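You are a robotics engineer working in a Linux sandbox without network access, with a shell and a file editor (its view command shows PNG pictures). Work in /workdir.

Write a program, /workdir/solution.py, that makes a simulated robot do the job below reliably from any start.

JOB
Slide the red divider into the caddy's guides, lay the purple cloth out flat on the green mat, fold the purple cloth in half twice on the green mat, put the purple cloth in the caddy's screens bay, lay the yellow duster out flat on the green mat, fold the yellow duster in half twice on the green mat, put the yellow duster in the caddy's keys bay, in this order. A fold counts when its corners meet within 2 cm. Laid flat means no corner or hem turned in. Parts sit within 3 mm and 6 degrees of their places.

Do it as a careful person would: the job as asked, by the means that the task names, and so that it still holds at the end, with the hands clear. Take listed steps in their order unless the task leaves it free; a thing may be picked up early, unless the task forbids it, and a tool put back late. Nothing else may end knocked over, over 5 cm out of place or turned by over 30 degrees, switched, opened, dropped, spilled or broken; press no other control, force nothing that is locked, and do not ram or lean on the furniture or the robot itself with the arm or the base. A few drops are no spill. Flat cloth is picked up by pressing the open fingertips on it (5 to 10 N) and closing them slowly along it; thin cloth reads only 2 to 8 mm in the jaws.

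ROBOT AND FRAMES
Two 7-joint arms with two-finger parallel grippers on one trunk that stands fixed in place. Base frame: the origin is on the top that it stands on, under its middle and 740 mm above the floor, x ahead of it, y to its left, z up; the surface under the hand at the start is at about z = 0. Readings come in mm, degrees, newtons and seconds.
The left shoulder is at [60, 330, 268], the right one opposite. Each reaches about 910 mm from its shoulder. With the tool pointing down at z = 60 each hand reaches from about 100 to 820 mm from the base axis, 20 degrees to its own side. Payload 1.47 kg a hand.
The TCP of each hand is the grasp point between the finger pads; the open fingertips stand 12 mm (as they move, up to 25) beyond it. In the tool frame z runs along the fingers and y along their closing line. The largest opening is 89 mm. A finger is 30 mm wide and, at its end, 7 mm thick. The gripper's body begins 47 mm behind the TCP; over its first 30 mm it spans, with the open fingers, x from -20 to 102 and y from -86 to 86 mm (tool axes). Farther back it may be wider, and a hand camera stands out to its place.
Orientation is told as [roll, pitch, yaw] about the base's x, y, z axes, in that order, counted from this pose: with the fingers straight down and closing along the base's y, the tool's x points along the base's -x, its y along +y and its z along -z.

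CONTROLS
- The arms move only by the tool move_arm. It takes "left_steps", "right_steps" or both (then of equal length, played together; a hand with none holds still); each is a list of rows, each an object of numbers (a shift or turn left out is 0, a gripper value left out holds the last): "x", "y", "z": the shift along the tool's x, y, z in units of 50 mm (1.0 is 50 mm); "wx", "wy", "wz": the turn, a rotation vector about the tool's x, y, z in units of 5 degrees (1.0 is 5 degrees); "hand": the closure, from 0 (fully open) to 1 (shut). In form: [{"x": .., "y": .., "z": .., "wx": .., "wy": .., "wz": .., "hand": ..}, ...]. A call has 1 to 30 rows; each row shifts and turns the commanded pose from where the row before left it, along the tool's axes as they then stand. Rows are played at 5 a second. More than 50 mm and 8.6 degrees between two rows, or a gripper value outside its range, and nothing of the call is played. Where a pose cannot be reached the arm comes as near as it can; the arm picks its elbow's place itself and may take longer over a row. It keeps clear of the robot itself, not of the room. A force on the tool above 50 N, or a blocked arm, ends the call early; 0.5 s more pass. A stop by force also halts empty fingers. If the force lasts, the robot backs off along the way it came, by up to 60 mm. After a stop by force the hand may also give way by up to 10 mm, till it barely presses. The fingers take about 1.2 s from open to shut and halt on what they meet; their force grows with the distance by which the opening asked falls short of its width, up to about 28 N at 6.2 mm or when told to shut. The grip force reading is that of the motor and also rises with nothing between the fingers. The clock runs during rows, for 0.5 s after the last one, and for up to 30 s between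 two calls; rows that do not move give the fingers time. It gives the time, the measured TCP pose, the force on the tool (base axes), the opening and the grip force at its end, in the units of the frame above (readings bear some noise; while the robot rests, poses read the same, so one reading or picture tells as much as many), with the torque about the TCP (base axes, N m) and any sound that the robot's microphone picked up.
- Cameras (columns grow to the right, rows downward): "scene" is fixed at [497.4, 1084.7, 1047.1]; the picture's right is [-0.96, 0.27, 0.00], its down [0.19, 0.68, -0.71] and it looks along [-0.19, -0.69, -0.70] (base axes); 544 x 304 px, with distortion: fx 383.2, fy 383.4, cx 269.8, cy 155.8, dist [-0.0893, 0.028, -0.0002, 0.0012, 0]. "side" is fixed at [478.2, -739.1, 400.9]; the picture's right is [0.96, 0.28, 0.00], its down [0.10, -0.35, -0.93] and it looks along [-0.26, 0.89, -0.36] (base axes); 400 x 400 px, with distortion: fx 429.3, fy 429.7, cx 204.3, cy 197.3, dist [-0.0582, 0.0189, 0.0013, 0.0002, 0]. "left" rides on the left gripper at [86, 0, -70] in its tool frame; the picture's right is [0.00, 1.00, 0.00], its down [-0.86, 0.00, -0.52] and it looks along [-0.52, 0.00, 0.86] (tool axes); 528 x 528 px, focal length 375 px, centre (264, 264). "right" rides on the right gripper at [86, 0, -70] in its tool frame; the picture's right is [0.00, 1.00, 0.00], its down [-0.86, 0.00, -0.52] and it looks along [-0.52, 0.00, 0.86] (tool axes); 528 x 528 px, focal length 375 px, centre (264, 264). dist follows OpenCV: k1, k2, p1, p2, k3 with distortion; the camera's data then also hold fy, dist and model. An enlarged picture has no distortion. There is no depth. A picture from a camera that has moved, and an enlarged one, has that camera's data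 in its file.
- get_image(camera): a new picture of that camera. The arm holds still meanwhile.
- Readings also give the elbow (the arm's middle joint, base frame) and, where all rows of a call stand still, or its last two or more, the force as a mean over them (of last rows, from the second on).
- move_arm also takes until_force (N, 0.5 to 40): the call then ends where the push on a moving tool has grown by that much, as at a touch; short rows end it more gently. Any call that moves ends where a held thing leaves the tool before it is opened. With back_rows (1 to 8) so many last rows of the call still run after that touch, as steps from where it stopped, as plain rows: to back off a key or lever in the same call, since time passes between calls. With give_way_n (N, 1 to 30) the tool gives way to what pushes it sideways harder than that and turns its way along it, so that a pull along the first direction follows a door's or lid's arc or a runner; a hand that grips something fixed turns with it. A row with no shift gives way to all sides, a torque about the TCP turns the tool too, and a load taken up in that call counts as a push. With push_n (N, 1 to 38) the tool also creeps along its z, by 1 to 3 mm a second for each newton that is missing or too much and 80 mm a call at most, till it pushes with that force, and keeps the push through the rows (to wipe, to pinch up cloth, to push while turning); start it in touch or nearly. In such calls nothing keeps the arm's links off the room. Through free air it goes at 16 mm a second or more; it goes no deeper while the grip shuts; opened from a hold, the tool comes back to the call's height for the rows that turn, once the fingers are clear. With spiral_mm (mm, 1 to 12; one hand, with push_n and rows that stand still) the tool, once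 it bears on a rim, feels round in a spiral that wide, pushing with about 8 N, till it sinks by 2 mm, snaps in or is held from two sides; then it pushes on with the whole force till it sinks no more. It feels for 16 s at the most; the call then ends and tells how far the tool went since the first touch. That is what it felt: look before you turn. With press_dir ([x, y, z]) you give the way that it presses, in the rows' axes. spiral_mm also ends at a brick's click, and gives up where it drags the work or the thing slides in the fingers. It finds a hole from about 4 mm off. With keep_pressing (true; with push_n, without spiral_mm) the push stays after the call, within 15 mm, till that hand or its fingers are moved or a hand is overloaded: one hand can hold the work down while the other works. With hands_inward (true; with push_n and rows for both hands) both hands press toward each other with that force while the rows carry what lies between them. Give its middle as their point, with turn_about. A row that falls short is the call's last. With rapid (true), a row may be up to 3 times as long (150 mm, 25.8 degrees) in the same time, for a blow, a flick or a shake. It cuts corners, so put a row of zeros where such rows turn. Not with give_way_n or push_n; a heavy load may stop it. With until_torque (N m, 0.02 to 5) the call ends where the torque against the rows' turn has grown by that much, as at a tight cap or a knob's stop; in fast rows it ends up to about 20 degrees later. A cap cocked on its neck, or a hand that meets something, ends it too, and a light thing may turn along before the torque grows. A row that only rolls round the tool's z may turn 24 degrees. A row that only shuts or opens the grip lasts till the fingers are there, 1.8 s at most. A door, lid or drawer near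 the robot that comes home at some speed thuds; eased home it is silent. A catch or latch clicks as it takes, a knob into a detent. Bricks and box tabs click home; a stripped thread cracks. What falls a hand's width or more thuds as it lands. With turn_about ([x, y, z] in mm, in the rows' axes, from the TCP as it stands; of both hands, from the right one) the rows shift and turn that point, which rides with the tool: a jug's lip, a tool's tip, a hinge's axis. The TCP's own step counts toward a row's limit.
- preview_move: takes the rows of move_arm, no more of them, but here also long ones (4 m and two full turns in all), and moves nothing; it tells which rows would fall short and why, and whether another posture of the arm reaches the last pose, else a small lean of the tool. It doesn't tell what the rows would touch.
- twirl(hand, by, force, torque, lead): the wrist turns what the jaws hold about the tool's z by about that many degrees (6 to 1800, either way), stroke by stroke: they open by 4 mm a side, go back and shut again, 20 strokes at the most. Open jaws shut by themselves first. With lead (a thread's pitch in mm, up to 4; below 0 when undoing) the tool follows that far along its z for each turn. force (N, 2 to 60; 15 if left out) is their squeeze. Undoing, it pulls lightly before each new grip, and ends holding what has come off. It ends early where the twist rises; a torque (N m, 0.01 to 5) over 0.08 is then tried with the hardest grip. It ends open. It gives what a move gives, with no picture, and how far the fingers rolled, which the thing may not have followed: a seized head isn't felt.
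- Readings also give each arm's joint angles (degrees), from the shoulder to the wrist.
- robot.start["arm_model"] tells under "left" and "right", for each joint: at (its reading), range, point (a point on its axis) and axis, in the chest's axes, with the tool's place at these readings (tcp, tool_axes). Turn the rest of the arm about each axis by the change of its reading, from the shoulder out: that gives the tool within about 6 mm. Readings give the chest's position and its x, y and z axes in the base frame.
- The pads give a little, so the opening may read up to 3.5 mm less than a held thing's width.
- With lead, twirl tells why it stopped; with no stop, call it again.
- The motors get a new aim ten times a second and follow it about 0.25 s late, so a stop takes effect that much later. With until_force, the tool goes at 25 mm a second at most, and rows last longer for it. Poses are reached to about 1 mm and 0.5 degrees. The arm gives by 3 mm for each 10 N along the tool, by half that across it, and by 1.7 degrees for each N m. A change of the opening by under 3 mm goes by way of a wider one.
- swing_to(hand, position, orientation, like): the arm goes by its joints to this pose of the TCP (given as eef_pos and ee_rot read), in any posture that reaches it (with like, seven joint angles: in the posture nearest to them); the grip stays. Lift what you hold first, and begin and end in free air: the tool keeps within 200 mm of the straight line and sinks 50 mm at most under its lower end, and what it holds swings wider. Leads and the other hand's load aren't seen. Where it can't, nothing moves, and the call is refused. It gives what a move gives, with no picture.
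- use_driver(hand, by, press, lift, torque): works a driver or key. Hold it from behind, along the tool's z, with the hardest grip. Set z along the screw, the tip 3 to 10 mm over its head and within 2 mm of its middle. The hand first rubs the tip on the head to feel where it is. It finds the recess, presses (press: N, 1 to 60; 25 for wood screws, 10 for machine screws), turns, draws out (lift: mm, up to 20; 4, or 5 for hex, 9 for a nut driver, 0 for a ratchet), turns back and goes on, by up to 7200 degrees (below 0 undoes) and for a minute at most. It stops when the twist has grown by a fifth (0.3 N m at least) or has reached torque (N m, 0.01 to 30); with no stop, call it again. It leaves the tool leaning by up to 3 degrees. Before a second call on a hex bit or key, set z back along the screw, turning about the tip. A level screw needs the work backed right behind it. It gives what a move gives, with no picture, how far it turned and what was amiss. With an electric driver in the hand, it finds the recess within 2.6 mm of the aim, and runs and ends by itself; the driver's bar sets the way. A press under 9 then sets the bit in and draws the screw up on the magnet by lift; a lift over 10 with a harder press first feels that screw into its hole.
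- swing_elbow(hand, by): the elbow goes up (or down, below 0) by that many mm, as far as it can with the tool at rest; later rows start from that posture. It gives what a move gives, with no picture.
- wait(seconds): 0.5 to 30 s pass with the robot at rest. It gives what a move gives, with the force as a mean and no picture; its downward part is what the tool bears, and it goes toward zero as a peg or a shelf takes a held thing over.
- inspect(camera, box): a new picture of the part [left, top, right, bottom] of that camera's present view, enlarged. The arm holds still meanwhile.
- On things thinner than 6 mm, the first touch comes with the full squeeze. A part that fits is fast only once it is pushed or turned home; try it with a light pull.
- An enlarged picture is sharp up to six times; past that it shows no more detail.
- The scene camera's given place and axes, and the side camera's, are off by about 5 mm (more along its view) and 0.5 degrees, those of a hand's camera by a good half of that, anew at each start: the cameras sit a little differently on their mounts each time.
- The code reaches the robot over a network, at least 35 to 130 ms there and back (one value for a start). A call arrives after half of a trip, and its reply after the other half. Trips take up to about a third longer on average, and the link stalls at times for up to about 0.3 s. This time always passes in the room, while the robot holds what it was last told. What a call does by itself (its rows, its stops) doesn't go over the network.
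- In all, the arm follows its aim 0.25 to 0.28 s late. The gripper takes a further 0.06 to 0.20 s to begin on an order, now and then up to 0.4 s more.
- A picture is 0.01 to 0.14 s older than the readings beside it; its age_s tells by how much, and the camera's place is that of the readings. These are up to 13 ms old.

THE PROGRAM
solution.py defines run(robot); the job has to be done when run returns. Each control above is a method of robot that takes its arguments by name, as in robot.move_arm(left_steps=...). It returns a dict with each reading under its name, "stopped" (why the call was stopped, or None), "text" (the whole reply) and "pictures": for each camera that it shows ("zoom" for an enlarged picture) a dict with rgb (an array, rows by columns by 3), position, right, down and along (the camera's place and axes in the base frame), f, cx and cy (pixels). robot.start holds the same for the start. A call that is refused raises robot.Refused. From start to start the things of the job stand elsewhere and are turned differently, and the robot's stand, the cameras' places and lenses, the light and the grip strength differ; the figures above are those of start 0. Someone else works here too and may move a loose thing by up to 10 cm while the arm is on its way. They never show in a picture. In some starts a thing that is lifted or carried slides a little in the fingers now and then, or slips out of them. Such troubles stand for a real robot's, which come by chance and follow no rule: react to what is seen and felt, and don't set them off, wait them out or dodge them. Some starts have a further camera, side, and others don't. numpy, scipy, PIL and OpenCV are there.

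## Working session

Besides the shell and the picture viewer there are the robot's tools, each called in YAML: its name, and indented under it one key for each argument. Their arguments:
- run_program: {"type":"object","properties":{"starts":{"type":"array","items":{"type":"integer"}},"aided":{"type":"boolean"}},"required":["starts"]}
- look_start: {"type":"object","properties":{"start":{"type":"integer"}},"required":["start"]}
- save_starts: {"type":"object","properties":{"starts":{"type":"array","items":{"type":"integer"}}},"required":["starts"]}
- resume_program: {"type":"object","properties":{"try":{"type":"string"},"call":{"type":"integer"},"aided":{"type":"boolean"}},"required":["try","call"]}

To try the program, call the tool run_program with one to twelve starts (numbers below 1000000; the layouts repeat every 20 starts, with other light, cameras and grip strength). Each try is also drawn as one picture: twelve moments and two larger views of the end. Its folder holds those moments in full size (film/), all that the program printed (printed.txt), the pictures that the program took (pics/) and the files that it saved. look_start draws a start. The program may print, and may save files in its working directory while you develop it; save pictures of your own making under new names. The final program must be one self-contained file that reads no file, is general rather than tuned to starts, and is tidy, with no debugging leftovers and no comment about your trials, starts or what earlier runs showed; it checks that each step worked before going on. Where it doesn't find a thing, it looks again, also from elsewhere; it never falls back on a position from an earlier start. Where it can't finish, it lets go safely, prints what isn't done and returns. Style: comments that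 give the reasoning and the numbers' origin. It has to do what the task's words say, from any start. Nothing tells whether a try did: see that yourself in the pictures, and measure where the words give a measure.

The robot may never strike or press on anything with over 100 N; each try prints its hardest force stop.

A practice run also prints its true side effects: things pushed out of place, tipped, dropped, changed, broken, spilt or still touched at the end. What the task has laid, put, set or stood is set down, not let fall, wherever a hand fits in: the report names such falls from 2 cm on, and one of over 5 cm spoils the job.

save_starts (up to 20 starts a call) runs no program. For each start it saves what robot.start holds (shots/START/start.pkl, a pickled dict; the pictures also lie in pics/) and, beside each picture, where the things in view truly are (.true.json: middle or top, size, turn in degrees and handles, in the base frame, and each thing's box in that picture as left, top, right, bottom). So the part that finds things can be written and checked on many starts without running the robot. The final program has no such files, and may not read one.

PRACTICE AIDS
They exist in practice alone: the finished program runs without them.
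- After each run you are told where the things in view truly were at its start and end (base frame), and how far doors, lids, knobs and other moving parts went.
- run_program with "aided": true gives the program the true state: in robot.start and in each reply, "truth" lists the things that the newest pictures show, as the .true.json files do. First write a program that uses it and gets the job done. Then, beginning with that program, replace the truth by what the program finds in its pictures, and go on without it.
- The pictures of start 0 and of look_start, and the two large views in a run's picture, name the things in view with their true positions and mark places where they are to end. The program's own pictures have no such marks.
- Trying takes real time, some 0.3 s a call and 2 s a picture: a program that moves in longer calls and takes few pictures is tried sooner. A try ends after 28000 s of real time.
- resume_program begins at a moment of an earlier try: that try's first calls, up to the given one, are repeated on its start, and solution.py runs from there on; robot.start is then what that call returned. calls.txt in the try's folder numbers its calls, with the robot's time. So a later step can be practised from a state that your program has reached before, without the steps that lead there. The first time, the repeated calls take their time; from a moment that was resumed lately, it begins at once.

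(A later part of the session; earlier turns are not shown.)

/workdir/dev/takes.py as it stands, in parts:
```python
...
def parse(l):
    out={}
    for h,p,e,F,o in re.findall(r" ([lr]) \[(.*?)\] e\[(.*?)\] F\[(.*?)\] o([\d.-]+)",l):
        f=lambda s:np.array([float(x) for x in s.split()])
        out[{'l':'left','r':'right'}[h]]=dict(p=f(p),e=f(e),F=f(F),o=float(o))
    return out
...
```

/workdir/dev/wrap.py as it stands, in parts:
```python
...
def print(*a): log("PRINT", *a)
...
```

run_program:
  starts: [68,69,70,71,72,73,74,75,76,77,78,79]
  aided: false

```text
start 68: the program ran to its end; ended at 3204 s after 1285 calls; force stops 1, the hardest at 65 N; side effects: none; picture: runs/078_start68/film.png
truly, at the start (base frame, mm): red divider middle [296.0, -26.0, 34.0], turned -4.0 degrees; purple cloth middle [248.0, 497.0, 20.0], its own corners [[263.0, 506.0, 1.0], [242.0, 410.0, 1.0], [242.0, 420.0, 2.0], [193.0, 580.0, 1.0]], 21% lying open; green mat top [320.0, 190.0, 2.0], turned 90.0 degrees; caddy's screens bay top [240.0, -165.0, 4.0], turned -90.0 degrees; yellow duster middle [456.0, 494.0, 20.0], its own corners [[497.0, 484.0, 1.0], [463.0, 382.0, 1.0], [393.0, 466.0, 38.0], [493.0, 584.0, 1.0]], 28% lying open; caddy's keys bay top [420.0, -165.0, 4.0], turned -90.0 degrees; divider stand middle [296.0, -26.0, 11.0], turned -4.0 degrees; cleaning caddy middle [330.0, -165.0, 23.0], turned -90.0 degrees
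truly, at the end (base frame, mm): red divider middle [330.0, -165.0, 33.0], turned 90.0 degrees; purple cloth middle [239.0, -170.0, 8.0], its own corners [[181.0, -112.0, 5.0], [181.0, -104.0, 11.0], [172.0, -115.0, 13.0], [190.0, -109.0, 5.0]], 25% lying open; green mat top [320.0, 190.0, 2.0], turned 90.0 degrees; caddy's screens bay top [240.0, -165.0, 4.0], turned -90.0 degrees; yellow duster middle [418.0, -163.0, 8.0], its own corners [[355.0, -113.0, 25.0], [354.0, -104.0, 14.0], [358.0, -104.0, 12.0], [362.0, -109.0, 5.0]], 26% lying open; caddy's keys bay top [420.0, -165.0, 4.0], turned -90.0 degrees; cleaning caddy middle [330.0, -165.0, 23.0], turned -90.0 degrees; divider stand middle [296.0, -26.0, 11.0], turned -4.0 degrees; lead plug middle [260.0, -408.0, 7.0], turned 0.0 degrees; lead plug middle [296.0, -428.0, 7.0], turned 0.0 degrees; lead plug middle [188.0, -398.0, 7.0], turned 0.0 degrees

start 69: the program ran to its end; ended at 3170 s after 1295 calls; force stops 2, the hardest at 60 N; side effects: none; picture: runs/078_start69/film.png
truly, at the start (base frame, mm): red divider middle [292.0, -31.0, 34.0], turned 5.0 degrees; purple cloth middle [248.0, 497.0, 20.0], its own corners [[263.0, 506.0, 1.0], [242.0, 410.0, 1.0], [242.0, 420.0, 2.0], [193.0, 580.0, 1.0]], 21% lying open; green mat top [320.0, 190.0, 2.0], turned 90.0 degrees; caddy's screens bay top [240.0, -165.0, 4.0], turned -90.0 degrees; yellow duster middle [456.0, 494.0, 20.0], its own corners [[497.0, 484.0, 1.0], [463.0, 382.0, 1.0], [393.0, 466.0, 38.0], [493.0, 584.0, 1.0]], 28% lying open; caddy's keys bay top [420.0, -165.0, 4.0], turned -90.0 degrees; divider stand middle [292.0, -31.0, 11.0], turned 5.0 degrees; cleaning caddy middle [330.0, -165.0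, 23.0], turned -90.0 degrees
truly, at the end (base frame, mm): red divider middle [330.0, -164.0, 33.0], turned 90.0 degrees; purple cloth middle [239.0, -163.0, 7.0], its own corners [[176.0, -104.0, 6.0], [179.0, -103.0, 15.0], [180.0, -103.0, 17.0], [178.0, -109.0, 5.0]], 25% lying open; green mat top [320.0, 190.0, 2.0], turned 90.0 degrees; caddy's screens bay top [240.0, -165.0, 4.0], turned -90.0 degrees; yellow duster middle [336.0, 179.0, 4.0], its own corners [[219.0, 309.0, 13.0], [206.0, 64.0, 3.0], [454.0, 47.0, 3.0], [459.0, 279.0, 11.0]], 92% lying open; caddy's keys bay top [420.0, -165.0, 4.0], turned -90.0 degrees; cleaning caddy middle [330.0, -165.0, 23.0], turned -90.0 degrees; divider stand middle [292.0, -33.0, 11.0], turned 5.0 degrees; lead plug middle [260.0, -408.0, 7.0], turned 0.0 degrees; lead plug middle [296.0, -428.0, 7.0], turned 0.0 degrees; lead plug middle [188.0, -398.0, 7.0], turned 0.0 degrees; lead plug middle [224.0, -448.0, 7.0], turned 0.0 degrees; lead plug middle [152.0, -458.0, 7.0], turned 0.0 degrees
Not done: spread, fold and stow the yellow duster (the yellow duster does not lie flat)

start 70: the program ran to its end; ended at 1556 s after 658 calls; force stops 0; side effects: none; picture: runs/078_start70/film.png
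truly, at the start (base frame, mm): red divider middle [285.0, -29.0, 34.0], turned -6.0 degrees; purple cloth middle [249.0, 497.0, 20.0], its own corners [[263.0, 506.0, 1.0], [242.0, 410.0, 1.0], [243.0, 420.0, 2.0], [193.0, 580.0, 1.0]], 21% lying open; green mat top [320.0, 190.0, 2.0], turned 90.0 degrees; caddy's screens bay top [240.0, -165.0, 4.0], turned -90.0 degrees; yellow duster middle [456.0, 494.0, 20.0], its own corners [[497.0, 484.0, 1.0], [463.0, 382.0, 1.0], [393.0, 466.0, 38.0], [493.0, 584.0, 1.0]], 28% lying open; caddy's keys bay top [420.0, -165.0, 4.0], turned -90.0 degrees; divider stand middle [285.0, -29.0, 11.0], turned -6.0 degrees; cleaning caddy middle [330.0, -165.0, 23.0], turned -90.0 degrees
truly, at the end (base frame, mm): red divider middle [331.0, -164.0, 33.0], turned 90.0 degrees; purple cloth middle [237.0, -160.0, 9.0], its own corners [[175.0, -102.0, 5.0], [171.0, -102.0, 12.0], [169.0, -107.0, 16.0], [182.0, -108.0, 5.0]], 25% lying open; green mat top [320.0, 190.0, 2.0], turned 90.0 degrees; caddy's screens bay top [240.0, -165.0, 4.0], turned -90.0 degrees; yellow duster middle [418.0, -159.0, 8.0], its own corners [[356.0, -100.0, 17.0], [368.0, -111.0, 9.0], [356.0, -109.0, 5.0], [356.0, -100.0, 8.0]], 26% lying open; caddy's keys bay top [420.0, -165.0, 4.0], turned -90.0 degrees; cleaning caddy middle [330.0, -165.0, 23.0], turned -90.0 degrees; divider stand middle [285.0, -29.0, 11.0], turned -6.0 degrees; lead plug middle [260.0, -408.0, 7.0], turned 0.0 degrees; lead plug middle [296.0, -428.0, 7.0], turned 0.0 degrees; lead plug middle [188.0, -398.0, 7.0], turned 0.0 degrees; lead plug middle [224.0, -448.0, 7.0], turned 0.0 degrees

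start 71: the program ran to its end; ended at 662 s after 279 calls; force stops 0; side effects: none; picture: runs/078_start71/film.png
truly, at the start (base frame, mm): red divider middle [230.0, -26.0, 34.0], turned -6.0 degrees; purple cloth middle [248.0, 497.0, 20.0], its own corners [[263.0, 506.0, 1.0], [242.0, 410.0, 1.0], [242.0, 420.0, 2.0], [193.0, 580.0, 1.0]], 21% lying open; green mat top [320.0, 190.0, 2.0], turned 90.0 degrees; caddy's screens bay top [240.0, -165.0, 4.0], turned -90.0 degrees; yellow duster middle [456.0, 494.0, 20.0], its own corners [[497.0, 484.0, 1.0], [463.0, 382.0, 1.0], [393.0, 466.0, 38.0], [493.0, 584.0, 1.0]], 28% lying open; caddy's keys bay top [420.0, -165.0, 4.0], turned -90.0 degrees; divider stand middle [230.0, -26.0, 11.0], turned -6.0 degrees; cleaning caddy middle [330.0, -165.0, 23.0], turned -90.0 degrees
truly, at the end (base frame, mm): red divider middle [329.0, -165.0, 33.0], turned 90.0 degrees; purple cloth middle [240.0, -172.0, 9.0], its own corners [[178.0, -112.0, 6.0], [188.0, -106.0, 14.0], [182.0, -113.0, 11.0], [182.0, -113.0, 5.0]], 25% lying open; green mat top [320.0, 190.0, 2.0], turned 90.0 degrees; caddy's screens bay top [240.0, -165.0, 4.0], turned -90.0 degrees; yellow duster middle [413.0, -162.0, 7.0], its own corners [[350.0, -106.0, 7.0], [355.0, -109.0, 5.0], [346.0, -108.0, 19.0], [346.0, -104.0, 14.0]], 26% lying open; caddy's keys bay top [420.0, -165.0, 4.0], turned -90.0 degrees; cleaning caddy middle [330.0, -165.0, 23.0], turned -90.0 degrees; divider stand middle [230.0, -27.0, 11.0], turned -6.0 degrees; lead plug middle [260.0, -408.0, 7.0], turned 0.0 degrees; lead plug middle [296.0, -428.0, 7.0], turned 0.0 degrees; lead plug middle [188.0, -398.0, 7.0], turned 0.0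 degrees

start 72: the program ran to its end; ended at 793 s after 328 calls; force stops 0; side effects: none; picture: runs/078_start72/film.png
truly, at the start (base frame, mm): red divider middle [273.0, -20.0, 34.0], turned 2.0 degrees; purple cloth middle [248.0, 497.0, 20.0], its own corners [[263.0, 506.0, 1.0], [242.0, 410.0, 1.0], [242.0, 420.0, 2.0], [193.0, 580.0, 1.0]], 21% lying open; green mat top [320.0, 190.0, 2.0], turned 90.0 degrees; caddy's screens bay top [240.0, -165.0, 4.0], turned -90.0 degrees; yellow duster middle [456.0, 494.0, 20.0], its own corners [[497.0, 484.0, 1.0], [463.0, 382.0, 1.0], [393.0, 466.0, 38.0], [493.0, 584.0, 1.0]], 28% lying open; caddy's keys bay top [420.0, -165.0, 4.0], turned -90.0 degrees; divider stand middle [273.0, -20.0, 11.0], turned 2.0 degrees; cleaning caddy middle [330.0, -165.0, 23.0], turned -90.0 degrees
truly, at the end (base frame, mm): red divider middle [330.0, -164.0, 33.0], turned 90.0 degrees; purple cloth middle [243.0, -164.0, 8.0], its own corners [[183.0, -105.0, 10.0], [185.0, -111.0, 7.0], [183.0, -111.0, 21.0], [182.0, -102.0, 15.0]], 25% lying open; green mat top [320.0, 190.0, 2.0], turned 90.0 degrees; caddy's screens bay top [240.0, -165.0, 4.0], turned -90.0 degrees; yellow duster middle [420.0, -174.0, 9.0], its own corners [[354.0, -115.0, 8.0], [368.0, -114.0, 5.0], [357.0, -122.0, 9.0], [361.0, -112.0, 9.0]], 25% lying open; caddy's keys bay top [420.0, -165.0, 4.0], turned -90.0 degrees; cleaning caddy middle [330.0, -165.0, 23.0], turned -90.0 degrees; divider stand middle [273.0, -20.0, 11.0], turned 2.0 degrees; lead plug middle [260.0, -408.0, 7.0], turned 0.0 degrees; lead plug middle [296.0, -428.0, 7.0], turned 0.0 degrees; lead plug middle [188.0, -398.0, 7.0], turned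 0.0 degrees; lead plug middle [224.0, -448.0, 7.0], turned 0.0 degrees

start 73: the program ran to its end; ended at 1660 s after 677 calls; force stops 0; side effects: none; picture: runs/078_start73/film.png
truly, at the start (base frame, mm): red divider middle [232.0, -31.0, 34.0], turned 3.0 degrees; purple cloth middle [248.0, 497.0, 20.0], its own corners [[263.0, 506.0, 1.0], [242.0, 410.0, 1.0], [242.0, 420.0, 2.0], [193.0, 580.0, 1.0]], 21% lying open; caddy's screens bay top [240.0, -165.0, 4.0], turned -90.0 degrees; yellow duster middle [456.0, 494.0, 20.0], its own corners [[497.0, 484.0, 1.0], [463.0, 382.0, 1.0], [393.0, 466.0, 38.0], [493.0, 584.0, 1.0]], 28% lying open; caddy's keys bay top [420.0, -165.0, 4.0], turned -90.0 degrees; cleaning caddy middle [330.0, -165.0, 23.0], turned -90.0 degrees; divider stand middle [232.0, -31.0, 11.0], turned 3.0 degrees
truly, at the end (base frame, mm): red divider middle [330.0, -165.0, 33.0], turned 90.0 degrees; purple cloth middle [237.0, -162.0, 8.0], its own corners [[178.0, -105.0, 25.0], [178.0, -102.0, 12.0], [175.0, -103.0, 8.0], [176.0, -111.0, 5.0]], 26% lying open; green mat top [320.0, 190.0, 2.0], turned 90.0 degrees; caddy's screens bay top [240.0, -165.0, 4.0], turned -90.0 degrees; yellow duster middle [417.0, -160.0, 7.0], its own corners [[359.0, -102.0, 6.0], [365.0, -102.0, 5.0], [354.0, -101.0, 19.0], [354.0, -100.0, 18.0]], 26% lying open; caddy's keys bay top [420.0, -165.0, 4.0], turned -90.0 degrees; cleaning caddy middle [330.0, -165.0, 23.0], turned -90.0 degrees; divider stand middle [232.0, -31.0, 11.0], turned 3.0 degrees; lead plug middle [260.0, -408.0, 7.0], turned 0.0 degrees; lead plug middle [296.0, -428.0, 7.0], turned 0.0 degrees; lead plug middle [188.0, -398.0, 7.0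], turned 0.0 degrees; lead plug middle [224.0, -448.0, 7.0], turned 0.0 degrees

start 74: the program ran to its end; ended at 1176 s after 503 calls; force stops 0; side effects: none; picture: runs/078_start74/film.png
truly, at the start (base frame, mm): red divider middle [313.0, -27.0, 34.0], turned 0.0 degrees; purple cloth middle [248.0, 497.0, 20.0], its own corners [[263.0, 506.0, 1.0], [242.0, 410.0, 1.0], [242.0, 420.0, 2.0], [193.0, 580.0, 1.0]], 21% lying open; green mat top [320.0, 190.0, 2.0], turned 90.0 degrees; caddy's screens bay top [240.0, -165.0, 4.0], turned -90.0 degrees; yellow duster middle [456.0, 494.0, 20.0], its own corners [[497.0, 484.0, 1.0], [463.0, 382.0, 1.0], [393.0, 466.0, 38.0], [493.0, 584.0, 1.0]], 28% lying open; caddy's keys bay top [420.0, -165.0, 4.0], turned -90.0 degrees; divider stand middle [313.0, -27.0, 11.0], turned 0.0 degrees; cleaning caddy middle [330.0, -165.0, 23.0], turned -90.0 degrees
truly, at the end (base frame, mm): red divider middle [329.0, -165.0, 33.0], turned 90.0 degrees; purple cloth middle [242.0, -165.0, 8.0], its own corners [[179.0, -104.0, 5.0], [185.0, -101.0, 13.0], [183.0, -103.0, 13.0], [183.0, -110.0, 5.0]], 25% lying open; green mat top [320.0, 190.0, 2.0], turned 90.0 degrees; caddy's screens bay top [240.0, -165.0, 4.0], turned -90.0 degrees; yellow duster middle [420.0, -171.0, 8.0], its own corners [[360.0, -116.0, 24.0], [358.0, -120.0, 9.0], [353.0, -123.0, 9.0], [371.0, -121.0, 9.0]], 25% lying open; caddy's keys bay top [420.0, -165.0, 4.0], turned -90.0 degrees; cleaning caddy middle [330.0, -165.0, 23.0], turned -90.0 degrees; divider stand middle [313.0, -27.0, 11.0], turned 0.0 degrees; lead plug middle [260.0, -408.0, 7.0], turned 0.0 degrees; lead plug middle [296.0, -428.0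, 7.0], turned 0.0 degrees; lead plug middle [188.0, -398.0, 7.0], turned 0.0 degrees; lead plug middle [224.0, -448.0, 7.0], turned 0.0 degrees

start 75: the program ran to its end; ended at 680 s after 285 calls; force stops 0; side effects: none; picture: runs/078_start75/film.png
truly, at the start (base frame, mm): red divider middle [282.0, -28.0, 34.0], turned -3.0 degrees; purple cloth middle [248.0, 497.0, 20.0], its own corners [[263.0, 506.0, 1.0], [242.0, 410.0, 1.0], [242.0, 420.0, 2.0], [193.0, 580.0, 1.0]], 21% lying open; green mat top [320.0, 190.0, 2.0], turned 90.0 degrees; caddy's screens bay top [240.0, -165.0, 4.0], turned -90.0 degrees; yellow duster middle [456.0, 494.0, 20.0], its own corners [[497.0, 484.0, 1.0], [463.0, 382.0, 1.0], [393.0, 466.0, 38.0], [493.0, 584.0, 1.0]], 28% lying open; caddy's keys bay top [420.0, -165.0, 4.0], turned -90.0 degrees; divider stand middle [282.0, -28.0, 11.0], turned -3.0 degrees; cleaning caddy middle [330.0, -165.0, 23.0], turned -90.0 degrees
truly, at the end (base frame, mm): red divider middle [330.0, -165.0, 33.0], turned 90.0 degrees; purple cloth middle [242.0, -175.0, 8.0], its own corners [[176.0, -124.0, 6.0], [182.0, -112.0, 13.0], [182.0, -114.0, 17.0], [179.0, -125.0, 5.0]], 25% lying open; green mat top [320.0, 190.0, 2.0], turned 90.0 degrees; caddy's screens bay top [240.0, -165.0, 4.0], turned -90.0 degrees; yellow duster middle [416.0, -160.0, 7.0], its own corners [[356.0, -102.0, 7.0], [358.0, -108.0, 5.0], [352.0, -108.0, 21.0], [351.0, -100.0, 15.0]], 26% lying open; caddy's keys bay top [420.0, -165.0, 4.0], turned -90.0 degrees; cleaning caddy middle [330.0, -165.0, 23.0], turned -90.0 degrees; divider stand middle [282.0, -28.0, 11.0], turned -3.0 degrees; lead plug middle [260.0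, -408.0, 7.0], turned 0.0 degrees; lead plug middle [296.0, -428.0, 7.0], turned 0.0 degrees; lead plug middle [188.0, -398.0, 7.0], turned 0.0 degrees; lead plug middle [224.0, -448.0, 7.0], turned 0.0 degrees

start 76: the program ran to its end; ended at 699 s after 285 calls; force stops 0; side effects: none; picture: runs/078_start76/film.png
truly, at the start (base frame, mm): red divider middle [293.0, -24.0, 34.0], turned 4.0 degrees; purple cloth middle [249.0, 497.0, 20.0], its own corners [[263.0, 506.0, 1.0], [242.0, 410.0, 1.0], [243.0, 420.0, 2.0], [193.0, 580.0, 1.0]], 21% lying open; caddy's screens bay top [240.0, -165.0, 4.0], turned -90.0 degrees; yellow duster middle [456.0, 494.0, 20.0], its own corners [[497.0, 484.0, 1.0], [463.0, 382.0, 1.0], [393.0, 466.0, 38.0], [493.0, 584.0, 1.0]], 28% lying open; caddy's keys bay top [420.0, -165.0, 4.0], turned -90.0 degrees; divider stand middle [293.0, -24.0, 11.0], turned 4.0 degrees; cleaning caddy middle [330.0, -165.0, 23.0], turned -90.0 degrees
truly, at the end (base frame, mm): red divider middle [328.0, -164.0, 33.0], turned 90.0 degrees; purple cloth middle [239.0, -163.0, 8.0], its own corners [[182.0, -104.0, 5.0], [174.0, -101.0, 11.0], [176.0, -104.0, 15.0], [186.0, -108.0, 5.0]], 26% lying open; green mat top [320.0, 190.0, 2.0], turned 90.0 degrees; caddy's screens bay top [239.0, -165.0, 4.0], turned -90.0 degrees; yellow duster middle [417.0, -161.0, 7.0], its own corners [[353.0, -103.0, 7.0], [358.0, -109.0, 5.0], [354.0, -105.0, 18.0], [354.0, -101.0, 15.0]], 26% lying open; caddy's keys bay top [419.0, -165.0, 4.0], turned -90.0 degrees; cleaning caddy middle [329.0, -165.0, 23.0], turned -90.0 degrees; divider stand middle [293.0, -28.0, 11.0], turned 4.0 degrees; lead plug middle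 [260.0, -408.0, 7.0], turned 0.0 degrees; lead plug middle [296.0, -428.0, 7.0], turned 0.0 degrees; lead plug middle [188.0, -398.0, 7.0], turned 0.0 degrees; lead plug middle [224.0, -448.0, 7.0], turned 0.0 degrees; lead plug middle [152.0, -458.0, 7.0], turned 0.0 degrees

start 77: the program ran to its end; ended at 1212 s after 515 calls; force stops 0; side effects: none; picture: runs/078_start77/film.png
truly, at the start (base frame, mm): red divider middle [323.0, -24.0, 34.0], turned -1.0 degrees; purple cloth middle [248.0, 497.0, 20.0], its own corners [[263.0, 506.0, 1.0], [242.0, 410.0, 1.0], [242.0, 420.0, 2.0], [193.0, 580.0, 1.0]], 21% lying open; green mat top [320.0, 190.0, 2.0], turned 90.0 degrees; caddy's screens bay top [240.0, -165.0, 4.0], turned -90.0 degrees; yellow duster middle [456.0, 494.0, 20.0], its own corners [[497.0, 484.0, 1.0], [463.0, 382.0, 1.0], [393.0, 466.0, 38.0], [493.0, 584.0, 1.0]], 28% lying open; caddy's keys bay top [420.0, -165.0, 4.0], turned -90.0 degrees; divider stand middle [323.0, -24.0, 11.0], turned -1.0 degrees; cleaning caddy middle [330.0, -165.0, 23.0], turned -90.0 degrees
truly, at the end (base frame, mm): red divider middle [330.0, -165.0, 33.0], turned 90.0 degrees; purple cloth middle [242.0, -174.0, 9.0], its own corners [[185.0, -119.0, 5.0], [205.0, -125.0, 16.0], [183.0, -111.0, 13.0], [185.0, -118.0, 5.0]], 24% lying open; green mat top [320.0, 190.0, 2.0], turned 90.0 degrees; caddy's screens bay top [240.0, -164.0, 4.0], turned -90.0 degrees; yellow duster middle [414.0, -165.0, 7.0], its own corners [[353.0, -105.0, 5.0], [355.0, -111.0, 5.0], [346.0, -117.0, 17.0], [350.0, -106.0, 15.0]], 27% lying open; caddy's keys bay top [420.0, -164.0, 4.0], turned -90.0 degrees; cleaning caddy middle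 [330.0, -164.0, 23.0], turned -90.0 degrees; divider stand middle [323.0, -24.0, 11.0], turned -1.0 degrees; lead plug middle [260.0, -408.0, 7.0], turned 0.0 degrees; lead plug middle [296.0, -428.0, 7.0], turned 0.0 degrees; lead plug middle [188.0, -398.0, 7.0], turned 0.0 degrees; lead plug middle [224.0, -448.0, 7.0], turned 0.0 degrees

start 78: the program ran to its end; ended at 732 s after 312 calls; force stops 0; side effects: none; picture: runs/078_start78/film.png
truly, at the start (base frame, mm): red divider middle [259.0, -27.0, 34.0], turned 0.0 degrees; purple cloth middle [248.0, 497.0, 20.0], its own corners [[263.0, 506.0, 1.0], [242.0, 410.0, 1.0], [242.0, 420.0, 2.0], [193.0, 580.0, 1.0]], 21% lying open; green mat top [320.0, 190.0, 2.0], turned 90.0 degrees; caddy's screens bay top [240.0, -165.0, 4.0], turned -90.0 degrees; yellow duster middle [456.0, 494.0, 20.0], its own corners [[497.0, 484.0, 1.0], [463.0, 382.0, 1.0], [393.0, 466.0, 38.0], [493.0, 584.0, 1.0]], 28% lying open; caddy's keys bay top [420.0, -165.0, 4.0], turned -90.0 degrees; divider stand middle [259.0, -27.0, 11.0], turned 0.0 degrees; cleaning caddy middle [330.0, -165.0, 23.0], turned -90.0 degrees
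truly, at the end (base frame, mm): red divider middle [330.0, -166.0, 33.0], turned 90.0 degrees; purple cloth middle [241.0, -171.0, 9.0], its own corners [[174.0, -112.0, 5.0], [183.0, -114.0, 12.0], [177.0, -118.0, 16.0], [188.0, -111.0, 5.0]], 25% lying open; green mat top [320.0, 190.0, 2.0], turned 90.0 degrees; caddy's screens bay top [240.0, -166.0, 4.0], turned -90.0 degrees; yellow duster middle [423.0, -169.0, 9.0], its own corners [[362.0, -108.0, 8.0], [375.0, -107.0, 5.0], [369.0, -100.0, 16.0], [370.0, -98.0, 13.0]], 25% lying open; caddy's keys bay top [420.0, -166.0, 4.0], turned -90.0 degrees; cleaning caddy middle [330.0, -166.0, 23.0], turned -90.0 degrees; divider stand middle [259.0, -27.0, 11.0], turned 0.0 degrees; lead plug middle [260.0, -408.0, 7.0], turned 0.0 degrees; lead plug middle [296.0, -428.0, 7.0], turned 0.0 degrees; lead plug middle [188.0, -398.0, 7.0], turned 0.0 degrees; lead plug middle [224.0, -448.0, 7.0], turned 0.0 degrees

start 79: the program ran to its end; ended at 3031 s after 1209 calls; force stops 0; side effects: none; picture: runs/078_start79/film.png
truly, at the start (base frame, mm): red divider middle [247.0, -29.0, 34.0], turned 1.0 degrees; purple cloth middle [249.0, 497.0, 20.0], its own corners [[263.0, 506.0, 1.0], [242.0, 410.0, 1.0], [243.0, 420.0, 2.0], [193.0, 580.0, 1.0]], 21% lying open; green mat top [320.0, 190.0, 2.0], turned 90.0 degrees; caddy's screens bay top [240.0, -165.0, 4.0], turned -90.0 degrees; yellow duster middle [456.0, 494.0, 20.0], its own corners [[497.0, 484.0, 1.0], [463.0, 382.0, 1.0], [393.0, 466.0, 38.0], [493.0, 584.0, 1.0]], 28% lying open; caddy's keys bay top [420.0, -165.0, 4.0], turned -90.0 degrees; divider stand middle [247.0, -29.0, 11.0], turned 1.0 degrees;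 cleaning caddy middle [330.0, -165.0, 23.0], turned -90.0 degrees
truly, at the end (base frame, mm): red divider middle [330.0, -165.0, 33.0], turned 90.0 degrees; purple cloth middle [244.0, -174.0, 9.0], its own corners [[187.0, -112.0, 5.0], [194.0, -108.0, 5.0], [191.0, -110.0, 15.0], [188.0, -111.0, 5.0]], 25% lying open; green mat top [320.0, 190.0, 2.0], turned 90.0 degrees; caddy's screens bay top [240.0, -165.0, 4.0], turned -90.0 degrees; yellow duster middle [420.0, -163.0, 9.0], its own corners [[355.0, -108.0, 5.0], [359.0, -115.0, 6.0], [361.0, -99.0, 22.0], [363.0, -111.0, 24.0]], 25% lying open; caddy's keys bay top [420.0, -165.0, 4.0], turned -90.0 degrees; cleaning caddy middle [330.0, -165.0, 23.0], turned -90.0 degrees; divider stand middle [247.0, -29.0, 11.0], turned 1.0 degrees; lead plug middle [260.0, -408.0, 7.0], turned 0.0 degrees; lead plug middle [296.0, -428.0, 7.0], turned 0.0 degrees; lead plug middle [188.0, -398.0, 7.0], turned 0.0 degrees; lead plug middle [224.0, -448.0, 7.0], turned 0.0 degrees
```

```bash
cd /workdir && cmp solution.py old/clean078.py && echo same && wc -l solution.py && python3 -c "import ast;ast.parse(open('solution.py').read());print('parses')" && grep -nE "open\(|np\.load|imread|imwrite|pickle|truth|DEV|\.save\(" solution.py; ls; ls -d */ | head -30; cat dev/end.py | head -60
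```

```text
same
1466 solution.py
parses
dev
old
pics
runs
shots
solution.py
src
start0
tmp
dev/
old/
pics/
runs/
shots/
src/
start0/
tmp/
import numpy as np,sys,json
from scipy.spatial.distance import pdist
def show(D):
    for s,(p,y) in D.items():
        out=[]
        for c in (p,y):
            c=np.array(c,float); out.append("3D %4.1f plan %4.1f frommean %4.1f"%(pdist(c).max(),pdist(c[:,:2]).max(),np.linalg.norm(c-c.mean(0),axis=1).max()))
        print(s,' | '.join(out))
```

```bash
cd /workdir && ls -d */*078* 2>/dev/null | head -20; cat dev/cs.py | head -30; grep -niE "start [0-9]|run [0-9]|earlier|trial|tried|showed|seen in" solution.py | head -30
```

```text
old/clean078.py
runs/078_start68
runs/078_start69
runs/078_start70
runs/078_start71
runs/078_start72
runs/078_start73
runs/078_start74
runs/078_start75
runs/078_start76
runs/078_start77
runs/078_start78
runs/078_start79
import sys
for a in sys.argv[1:]:
    L=[l.split() for l in open('/workdir/runs/%s_start%s/calls.txt'%tuple(a.split(':')))]
    t=0; out=[]
    for n,tt,_,name in L:
        d=float(tt)-t; t=float(tt)
        out.append('%.1f'%d if name=='move_arm' else '\n[%s %s]'%(n,name[:3]) if name=='inspect' else '[%s %s]'%(n,name[:3]))
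    print(a,' '.join(out[50:]))
842:        tried again, swung a little about the end that was sighted or shifted along its length."""
```

```bash
cd /workdir && ls -la runs/078_start73 | head -20; for s in 68 69 70 71 72 73 74 75 76 77 78 79; do echo "== $s: $(tail -1 runs/078_start$s/calls.txt) | $(stat -c %y runs/078_start$s/calls.txt | cut -c12-19) | first pic $(ls runs/078_start$s/pics | head -1 | xargs -I{} stat -c %y runs/078_start$s/pics/{} | cut -c12-19)"; cat runs/078_start$s/printed.txt | tail -5; done; nproc
```

```text
total 1220
drwxr-xr-x   4 agent agent    4096 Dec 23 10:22 .
drwxr-xr-x 407 agent agent   16384 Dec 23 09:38 ..
-rw-r--r--   1 agent agent   14341 Jan  1  1970 calls.txt
drwxr-xr-x   2 agent agent    4096 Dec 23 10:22 film
-rw-r--r--   1 agent agent 1121330 Jan  1  1970 film.png
drwxr-xr-x   2 agent agent    4096 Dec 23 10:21 pics
-rw-r--r--   1 agent agent       0 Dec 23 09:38 printed.txt
-rw-r--r--   1 agent agent   77837 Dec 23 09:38 solution.py
== 68: 1285 3203.7 s move_arm | 00:00:00 | first pic 00:00:00
== 69: 1295 3170.1 s move_arm | 00:00:00 | first pic 00:00:00
Not done: spread, fold and stow the yellow duster (the yellow duster does not lie flat)
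== 70: 658 1555.8 s move_arm | 00:00:00 | first pic 00:00:00
== 71: 279 661.8 s move_arm | 00:00:00 | first pic 00:00:00
== 72: 328 793.1 s move_arm | 00:00:00 | first pic 00:00:00
== 73: 677 1659.7 s move_arm | 00:00:00 | first pic 00:00:00
== 74: 503 1175.9 s move_arm | 00:00:00 | first pic 00:00:00
== 75: 285 679.8 s move_arm | 00:00:00 | first pic 00:00:00
== 76: 285 698.6 s move_arm | 00:00:00 | first pic 00:00:00
== 77: 515 1211.9 s move_arm | 00:00:00 | first pic 00:00:00
== 78: 312 731.8 s move_arm | 00:00:00 | first pic 00:00:00
== 79: 1209 3031.2 s move_arm | 00:00:00 | first pic 00:00:00
2
```

```bash
cd /workdir && sed -n 1130,1466p solution.py
```

```text
            grip = (self.ridge_grip if ridge else self.corner_grip)("right", shape, tip, liking)
            if grip:
                return self.take({"right": grip}, *((33, 8) if ridge else (self.BITE, 10)))
        return False

    def part_layers(self):
        """Slide the upper layer back from the farthest tip, so that the lower one can be taken alone.
        It is turned about the left hand, since a hem that is pushed lengthwise puckers."""
        shape, tips = self.trailing(self.ahead)
        for tip in tips[:1]:
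            along = unit(self.arms.place("left")[:2] - shape.point(tip))
            spot = shape.point(tip) + 72 * along + 45 * perp(along)  # both fingers, 60 mm apart, are well on the layer
            self.slide({"right": (spot, 50 * perp(along), jaws_along(along, self.apart["right"]))}, 5)

    def unfurl(self, shape, skip):
        """Open the cloth.  When it is drawn along by one corner, the opposite one trails last; drawn
        by these two, a third one does.  Held by the first and the third, it hangs open."""
        hand = self.bench.hand_for(shape.middle)
        tips = sorted(shape.tips(), key=shape.cornerlike, reverse=True)
        grips = [grip for tip in tips for grip in [self.corner_grip(hand, shape, tip)] if grip]
        if grips:
            hem, yaw = grips[skip % len(grips)]
        else:
            across = self.bench.caddy.axes[1]
            hem = Edge(self.bench.free_spot(shape, shape.middle) + (self.BITE - 8) / 2 * across, -across)
            yaw = jaws_along(hem.inward, easy_yaw(hand, hem.place))
        if not (self.take({hand: (hem, yaw)}, self.BITE, 10) and self.draw_out(hand, self.apart[hand])
                and hand == "left" and self.take_trailing(0.5 * self.ahead - self.left, ridge=True)):
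            return
        span = self.stretch(self.home + 40 * self.ahead, self.left, self.apart)
        if span > CLOTH_SIDE:
            # The hands hold a diagonal, from which the other two corners hang 185 mm down.
            end = self.home - 60 * self.ahead + 22 * self.left
            if not self.lay({h: end + SIDE[h] * span / 2 * self.left for h in HANDS}, self.apart, -1.3 * self.ahead, 185):
                return
            self.let_go("right")
            self.part_layers()
            if not self.take_trailing(self.ahead, ridge=False):
                return
            span = self.stretch(self.home, self.left, self.apart)
        # The left hand holds the upper layer's hem; turning it outward, as far as there is room, swings that layer open.
        yaws = dict(self.apart, left=self.apart["left"] - np.interp(span, (150, 195), (0, 105)))
        span = self.stretch(self.home, self.left, yaws)
        end = self.home + 100 * self.ahead
        self.lay({h: end + SIDE[h] * span / 2 * self.left for h in HANDS}, yaws, self.ahead, 235)

    def side_plans(self, shape):
        """Grips of both hands at the ends of a bare side, their yaws once it runs across and how
        far they are off its middle; the best come first."""
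        plans = []
        for (flaw, first, last), inward in itertools.product(shape.bare_sides(), (None, *HANDS)):
            ends = {"left": (first, 1), "right": (last, -1)}
            normal = unit(perp(shape.point(last) - shape.point(first)))
            swing = nearest(heading(normal) - heading(self.ahead), 0)
            insets = {hand: next((inset for inset in range(self.INSET, 60, 6)
                                  if self.bench.reaches(hand, shape.hem(*end, inset).place + 10 * normal)), 60)
                      for hand, end in ends.items()}
            # The cameras are best turned away from each other, but the wrists' travel may forbid it.
            yaws = {hand: yaw - 180 * SIDE[hand] * (hand == inward) for hand, yaw in self.apart.items()}
            grips = {hand: (Edge(shape.hem(*end, insets[hand]).place, normal), yaws[hand] + swing) for hand, end in ends.items()}
            if (abs(swing) < 105 and clearance({hand: (hem.place, yaw) for hand, (hem, yaw) in grips.items()}) > 14
                    and all(yaw == within_travel(hand, hem.place, yaw) and self.bench.free(hem.place)
                            for hand, (hem, yaw) in grips.items())):
                cost = flaw + abs(swing + 20) / 8 + 4 * bool(inward) + sum(insets.values()) / 2
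                plans.append((cost, grips, yaws, (insets["right"] - insets["left"]) / 2))
        return [plan[1:] for plan in sorted(plans, key=lambda plan: plan[0])[:5]]

    def lay_by_side(self, shape):
        """Lift the cloth by a side, so that it hangs open, and lay it on the mat the other way up.
        False if no side can be taken."""
        for grips, yaws, aside in self.side_plans(shape):
            if self.arms.can({hand: self.approach(hand, hem.place + 10 * hem.inward, yaw, UPRIGHT, 36)
                              for hand, (hem, yaw) in grips.items()}):
                if self.take(grips, self.BITE + 2, 10):
                    break
                self.let_go(*HANDS)
        else:
            return False
        span = self.stretch(self.home, self.left, yaws)
        far = self.home + CLOTH_SIDE / 2 * self.ahead
        if self.lay({hand: far - (self.BITE + 1) * self.ahead + (aside + SIDE[hand] * span / 2) * self.left
                     for hand in HANDS}, yaws, self.ahead, CLOTH_SIDE - 20, self.LEAN):
            self.let_go(*HANDS)
            self.iron_hem(Edge(far, -self.ahead))
        return True

    def iron_hem(self, middle):
        """Iron a whole hem with both hands; a part that is left standing would pull the rest up again."""
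        for first in (0.25, 0.06, 0.44):
            self.iron({hand: (middle._replace(place=middle.place + perp(middle.inward) * CLOTH_SIDE * (share - 0.5)),
                              jaws_along(middle.inward, self.apart[hand])) for hand, share in zip(HANDS, (first, first + 0.5))})

    def lacking(self, shape):
        """Places on the full square, each with how far the cloth stays short of it; the worst come first."""
        square = Rect.around(shape.outline)
        corners = square._replace(size=np.maximum(square.size - 4, CLOTH_SIDE - 4)).corners
        edges = [Edge(a + (b - a) * share, unit(perp(b - a))) for a, b in zip(corners, np.roll(corners, -1, 0))
                 for share in np.linspace(0.06, 0.94, 7)]
        lacks = [length(shape.point(shape.index(edge.place)) - edge.place) for edge in edges]
        return sorted(zip(lacks, edges), key=lambda pair: -pair[0])

    def smooth(self, shape):
        """Iron the hems where they lack most.  Ironing where it is not needed only makes wrinkles."""
        places = self.lacking(shape)[:3]
        for lack, edge in places:
            if lack > max(5, 0.45 * places[0][0]):
                hand = self.bench.hand_for(edge.place + 20 * edge.inward)
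                self.iron({hand: (edge, jaws_along(edge.inward, easy_yaw(hand, edge.place)))})

    def tug(self, shape, direction):
        """Slide the cloth a little by its leading hem.  That draws out wrinkles, and the trailing hem if it is turned under."""
        edge = shape.side_edge(shape.side_toward(direction))
        hand = self.bench.hand_for(edge.place - 12 * edge.inward - 20 * self.ahead)
        self.slide({hand: (edge.place + 20 * edge.inward, -32 * edge.inward, jaws_along(perp(edge.inward), easy_yaw(hand, edge.place)))}, 7)

    def lower(self, paths, step=30):
        """Follow paths that end on the table.  If the cloth leaves one hand, which stops
        the move, the other still sets it down."""
        if not self.arms.go(paths, step=step):
            self.arms.go({hand: path[-1] for hand, path in paths.items()}, step=5, until_force=8)

    def flat(self, shape, tolerance):
        return shape.sides().min() > CLOTH_SIDE - 4 - tolerance and max(*shape.missing(), *shape.crooked()) < tolerance

    def spread(self, spot):
        """Lay the cloth out flat on the mat.  A measure that has not helped gives way to a more thorough one."""
        smoothed = laid = unfurled = 0
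        for attempt in range(24):
            shape = self.find(spot)
            spot = self.home
            # Blur alone rounds a corner by 3 mm; one that is turned in lacks over 8 mm.
            if self.flat(shape, min(4 + 2 * smoothed, 7.5) + attempt / 6):
                if self.bench.mat.outside(shape.outline).max() < 0:
                    return shape
                self.tug(shape, self.bench.mat.middle - shape.middle)
            elif shape.cover > 0.88 and smoothed < 4:
                if smoothed % 2:
                    self.smooth(shape)
                else:
                    self.tug(shape, self.lacking(shape)[0][1].inward if smoothed else -self.ahead)
                smoothed += 1
            elif shape.cover > 0.55 and laid < 4 and self.lay_by_side(shape):
                smoothed, laid = 1, laid + 1
            else:
                self.unfurl(shape, unfurled // 2)
                smoothed, laid, unfurled = 0, 0, unfurled + 1
            self.let_go(*HANDS)
        raise Unfinished(f"the {self.name} does not lie flat")

    # Folding

    def arc(self, start, end, yaws):
        """Waypoints (share of the way, height) of a fold.  The arc stays inside the half circle round the
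        crease, so that the half that is carried hangs slack and does not pull at the half that lies."""
        return [fingertips(start + (end - start) * f, MAT_TOP + 8 + 3 * f + length(end - start) * height,
                           np.interp(f, (0, 1), yaws), unit(end - start) * self.LEAN * max(2 * f - 1, 0))
                for f, height in ((0.25, 0.34), (0.5, 0.46), (0.75, 0.34), (1, 0))]

    def first_fold(self, shape):
        """Both hands pinch up the middle line until the halves hang together, and lay them
        down ahead.  No hem is touched, so none curls.  Returns the strip, or None."""
        grips = {}
        for hand in HANDS:
            side = shape.side_edge(shape.side_toward(SIDE[hand] * self.left))
            # 1 mm is added since the far hem, which was held, looks a little short.
            spot = shape.crossings(side.place + self.INSET * side.inward, perp(side.inward)).mean(0) + self.ahead
            grips[hand] = (Edge(spot, np.zeros(2)), jaws_along(perp(side.inward), self.apart[hand]))
        end = self.bench.mat.middle + 108 * self.ahead - 22 * self.left
        if self.take(grips, 25, 8):
            self.arms.go({hand: Way(z=CLOTH_SIDE / 2 + FINGERTIP + 20) for hand in HANDS}, step=15, rest=1)
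            span = self.tauten()
            ends = {hand: end + SIDE[hand] * span / 2 * self.left for hand in HANDS}
            # The halves would shift on each other if they met the mat while they swing.
            self.arms.go({hand: Way(ends[hand] - 155 * self.ahead, self.apart[hand]) for hand in HANDS}, step=10, rest=8)
            # The left hem is curled where it was held; laying a little to the right tips that curl outward, not under.
            self.lay(ends, self.apart, 1.3 * self.ahead - 0.2 * self.left, CLOTH_SIDE / 2 - 20, self.LEAN, step=15)
        self.let_go(*HANDS)
        return self.even_out(end - 45 * self.ahead)

    def even_out(self, spot):
        """Slide the strip's upper layer until its hem lies on the lower one's.  Returns the strip, or None."""
        before = dict.fromkeys(HANDS, 0)
        for tolerance in (13, 14, 16, 18):
            strip = self.find(spot, 2)
            if not 0.44 < strip.cover < 0.66:
                return None
            crease = strip.side_edge(strip.side_toward(self.ahead))
            down, along = crease.inward, perp(crease.inward)
            middle = strip.crossings(crease.place + 74 * down, along).mean(0)
            spots, over = {hand: middle - SIDE[hand] * 94 * along for hand in HANDS}, {}
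            for hand in HANDS:
                # The longer layer has half of the misfit in excess; a ledge tells that it is the lower one.
                hem, fold = strip.crossings(spots[hand], down)
                misfit, ledge = max(2 * length(hem - fold) - CLOTH_SIDE, 0), strip.ledge(Edge(hem, -down))
                over[hand] = -ledge if ledge > 9 else misfit
                if before[hand] > 0 and over[hand] > before[hand] + 10:
                    over[hand] = -misfit
            if max(map(abs, over.values())) < tolerance:
                return strip if max(*strip.missing(), *strip.crooked()) < 16 else None
            twist = (over["right"] - over["left"]) / length(spots["left"] - spots["right"])
            self.slide({hand: (spots[hand] + over[hand] / 2 * down, 74 * twist * along - over[hand] * down,
                               jaws_along(down, self.apart[hand])) for hand in HANDS}, 4.5, turn=np.degrees(twist))
            before = over
        return None

    def second_fold(self, strip):
        """The left hand carries the strip's right end over to its left end.  Two hands have no room
        there; it holds near the two loose corners, and the crease is stiff enough to follow.
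        Returns the packet, or None."""
        arms, hand = self.arms, "left"
        bite = self.BITE + 9  # the lower layer slips by that much as the loop forms
        for share in (0.32, 0.42, 0.28, 0.38):
            self.bench.park("right")
            end = strip.side_toward(-self.left)
            hem, goal = strip.side_edge(end, share), strip.side_edge(end + 2, 1 - share)
            yaw = jaws_along(hem.inward, easy_yaw(hand, strip.middle))
            # Both layers read 2 to 6 mm; jaws that are propped open wider hold the upper one alone.
            if self.clamp({hand: (hem, yaw)}, bite, 10, lead=4) and 1.7 < arms.gap(hand) < 6.5:
                break
            self.let_go(hand)
            self.iron({hand: (hem, yaw)}, bite + 30)
            strip = self.even_out(strip.middle)
            if not strip:
                return None
        else:
            return None
        self.lower({hand: self.arc(arms.place(hand)[:2], goal.place + goal.inward * (bite + 8), (yaw, jaws_along(goal.inward, yaw)))}, 18)
        held = self.holds(hand)
        # It is set down short of its goal.  The end lacks twice what the new crease lies off
        # the strip's middle, and the 14 mm that the crease's roundness takes up.
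        seen = held and self.shape_in(self.eyes.look("right", at(strip.middle, 360)), 4)
        if seen:
            beyond, aside = ((seen.outline - strip.corners.mean(0)) @ np.array([goal.inward, perp(goal.inward)]).T).T
            crease = beyond[(np.abs(aside) < 50) & (np.abs(beyond) < 30)]
            lack = 2 * np.median(crease) + 14 if len(crease) else 0
            arms.go({hand: Way(arms.place(hand)[:2] - max(lack, 0) * goal.inward)}, step=4, rest=1)
            self.bench.park("right")
        self.let_go(hand)
        if held:
            for share in (0.5, 0.12, 0.88):
                self.iron({hand: (strip.side_edge(end + 2, share), yaw)}, bite + 21)
        packet = self.find(strip.middle + CLOTH_SIDE / 4 * self.left, 4)
        return packet

    def shake_out(self):
        """Undo the folds: pinch up the topmost layer alone, near its free corner, and draw the cloth out by it."""
        self.bench.park(*HANDS)
        shape = self.find(self.last_seen)
        if shape.cover < 0.7:
            corner = shape.outline[np.argmax(shape.outline @ (self.left - self.ahead))]
            inward = unit(shape.point(shape.index(corner) + np.array([-50, 50])).mean(0) - corner)
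            spot, closing = corner + 34 * inward, perp(inward)
            if self.bench.caddy.outside(spot) < 60 and self.bench.track_caddy() or not self.bench.free(spot):
                spot, closing = self.bench.free_spot(shape, spot), self.bench.caddy.axes[1]
            hand = self.bench.hand_for(spot)
            if self.take({hand: (Edge(spot, np.zeros(2)), jaws_along(closing, easy_yaw(hand, spot)))}, 27, 8):
                self.arms.go({hand: Way(z=220)}, step=20)
                self.draw_out(hand, self.apart[hand])
            self.let_go(hand)

    # Stowing

    def stow(self, packet, end):
        """Take the packet by its thick fold, where no layer can fall open, and draw it over the rim
        into the bay at that end of the caddy, which makes all its layers trail the same way.
        Returns about how far its corners are apart there, or infinity if it is not in the bay."""
        arms, bench, hand = self.arms, self.bench, "right"
        share = 0.36  # along the fold: toward the open side, where nothing else keeps the layers together
        for bite, lead in self.FOLD_GRIPS:
            bench.park("left")
            edge = packet.side_edge(packet.side_toward(-self.left), share)
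            # From the outer end of the caddy the camera has the divider in view.
            yaw = nearest(jaws_along(edge.inward, heading(-end * bench.caddy.axes[0])), easy_yaw(hand, packet.middle))
            # All four layers read 2.4 to 6 mm; with less one is lost, and jaws propped open wider drop the inner two.
            if self.clamp({hand: (edge, yaw)}, bite, 10, lead) and 2.35 < arms.gap(hand) < 6:
                break
            self.let_go(hand)
            packet = self.find(packet.middle, 4)
        else:
            return np.inf
        start = arms.place(hand)[:2]
        arms.go({hand: [fingertips(start + edge.inward * s, z, yaw) for s, z in ((10, 50), (35, 95), (40, 170))]}, step=20)
        for _ in range(3):
            bay = bench.bay(end)
            way = toward(nearest(bay.angle + 90, heading(-edge.inward), 180))
            yaw = jaws_along(way, yaw)
            arms.go({hand: fingertips(bay.middle - way * 115, 170, yaw)}, step=30, rest=2)
            if not bench.track_caddy():
                raise Unfinished("the caddy is not to be seen")
            if length(bench.bay(end).corners - bay.corners) < 16:
                break
        bay = bench.bay(end)
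        if self.holds(hand):
            # The hand holds the packet off its middle, and it swings back by a third of that.
            middle = bay.middle + (share - 0.5) * CLOTH_SIDE / 3 * perp(way)
            self.lower({hand: [fingertips(middle + way * s, z, yaw) for s, z in self.STOWING]}, 12)
        self.let_go(hand)
        packet = self.find(bay.middle, 4)
        if bay.outside(packet.outline).max() > 0:
            return np.inf
        # The fingers' dent adds about 5 mm to the measure.  Where the fold swells beside
        # that dent, the lowest layer has been drawn in by over twice as much.
        return max(packet.misfit() - 5, 2.5 * packet.swelling(packet.side_toward(way)))

    def put_away(self, end):
        """Spread, fold and stow the cloth; whatever goes wrong, it is spread anew.  The first rounds
        keep a margin under the job's 20 mm; the last ones put having it in its bay before neatness."""
        spot = self.bench.glimpse(self.colour, 4000, self.home)
        for number, tolerance in enumerate((18.5, 18.5, 19, 20, 21, 24, 30, np.inf)):
            if number:
                self.shake_out()
            strip = self.first_fold(self.spread(self.home if number else spot))
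            packet = strip and self.second_fold(strip)
            if packet and packet.misfit() < tolerance:
                misfit = max(packet.misfit(), self.stow(packet, end))
                if misfit < tolerance:
                    if misfit > 20:
                        print(f"Not done: the {self.name} is in its bay, but its corners seem over 2 cm apart")
                    return
        raise Unfinished(f"the {self.name} does not stay folded")


# -------------------------------------------------------------------- the job

def run(robot):
    bench = Bench(robot)
    steps = [("find the green mat", bench.find_mat),
             ("slide the red divider into the guides", lambda: Divider(bench).fit()),
             ("spread, fold and stow the purple cloth", lambda: Cloth(bench, "purple", "purple cloth").put_away(-1)),
             ("spread, fold and stow the yellow duster", lambda: Cloth(bench, "yellow", "yellow duster").put_away(1))]
    try:
        while steps:
            steps[0][1]()
            del steps[0]
    except (Unfinished, robot.Refused) as reason:
        print(f"Not done: {'; '.join(name for name, _ in steps)} ({reason})")
    bench.leave()
```

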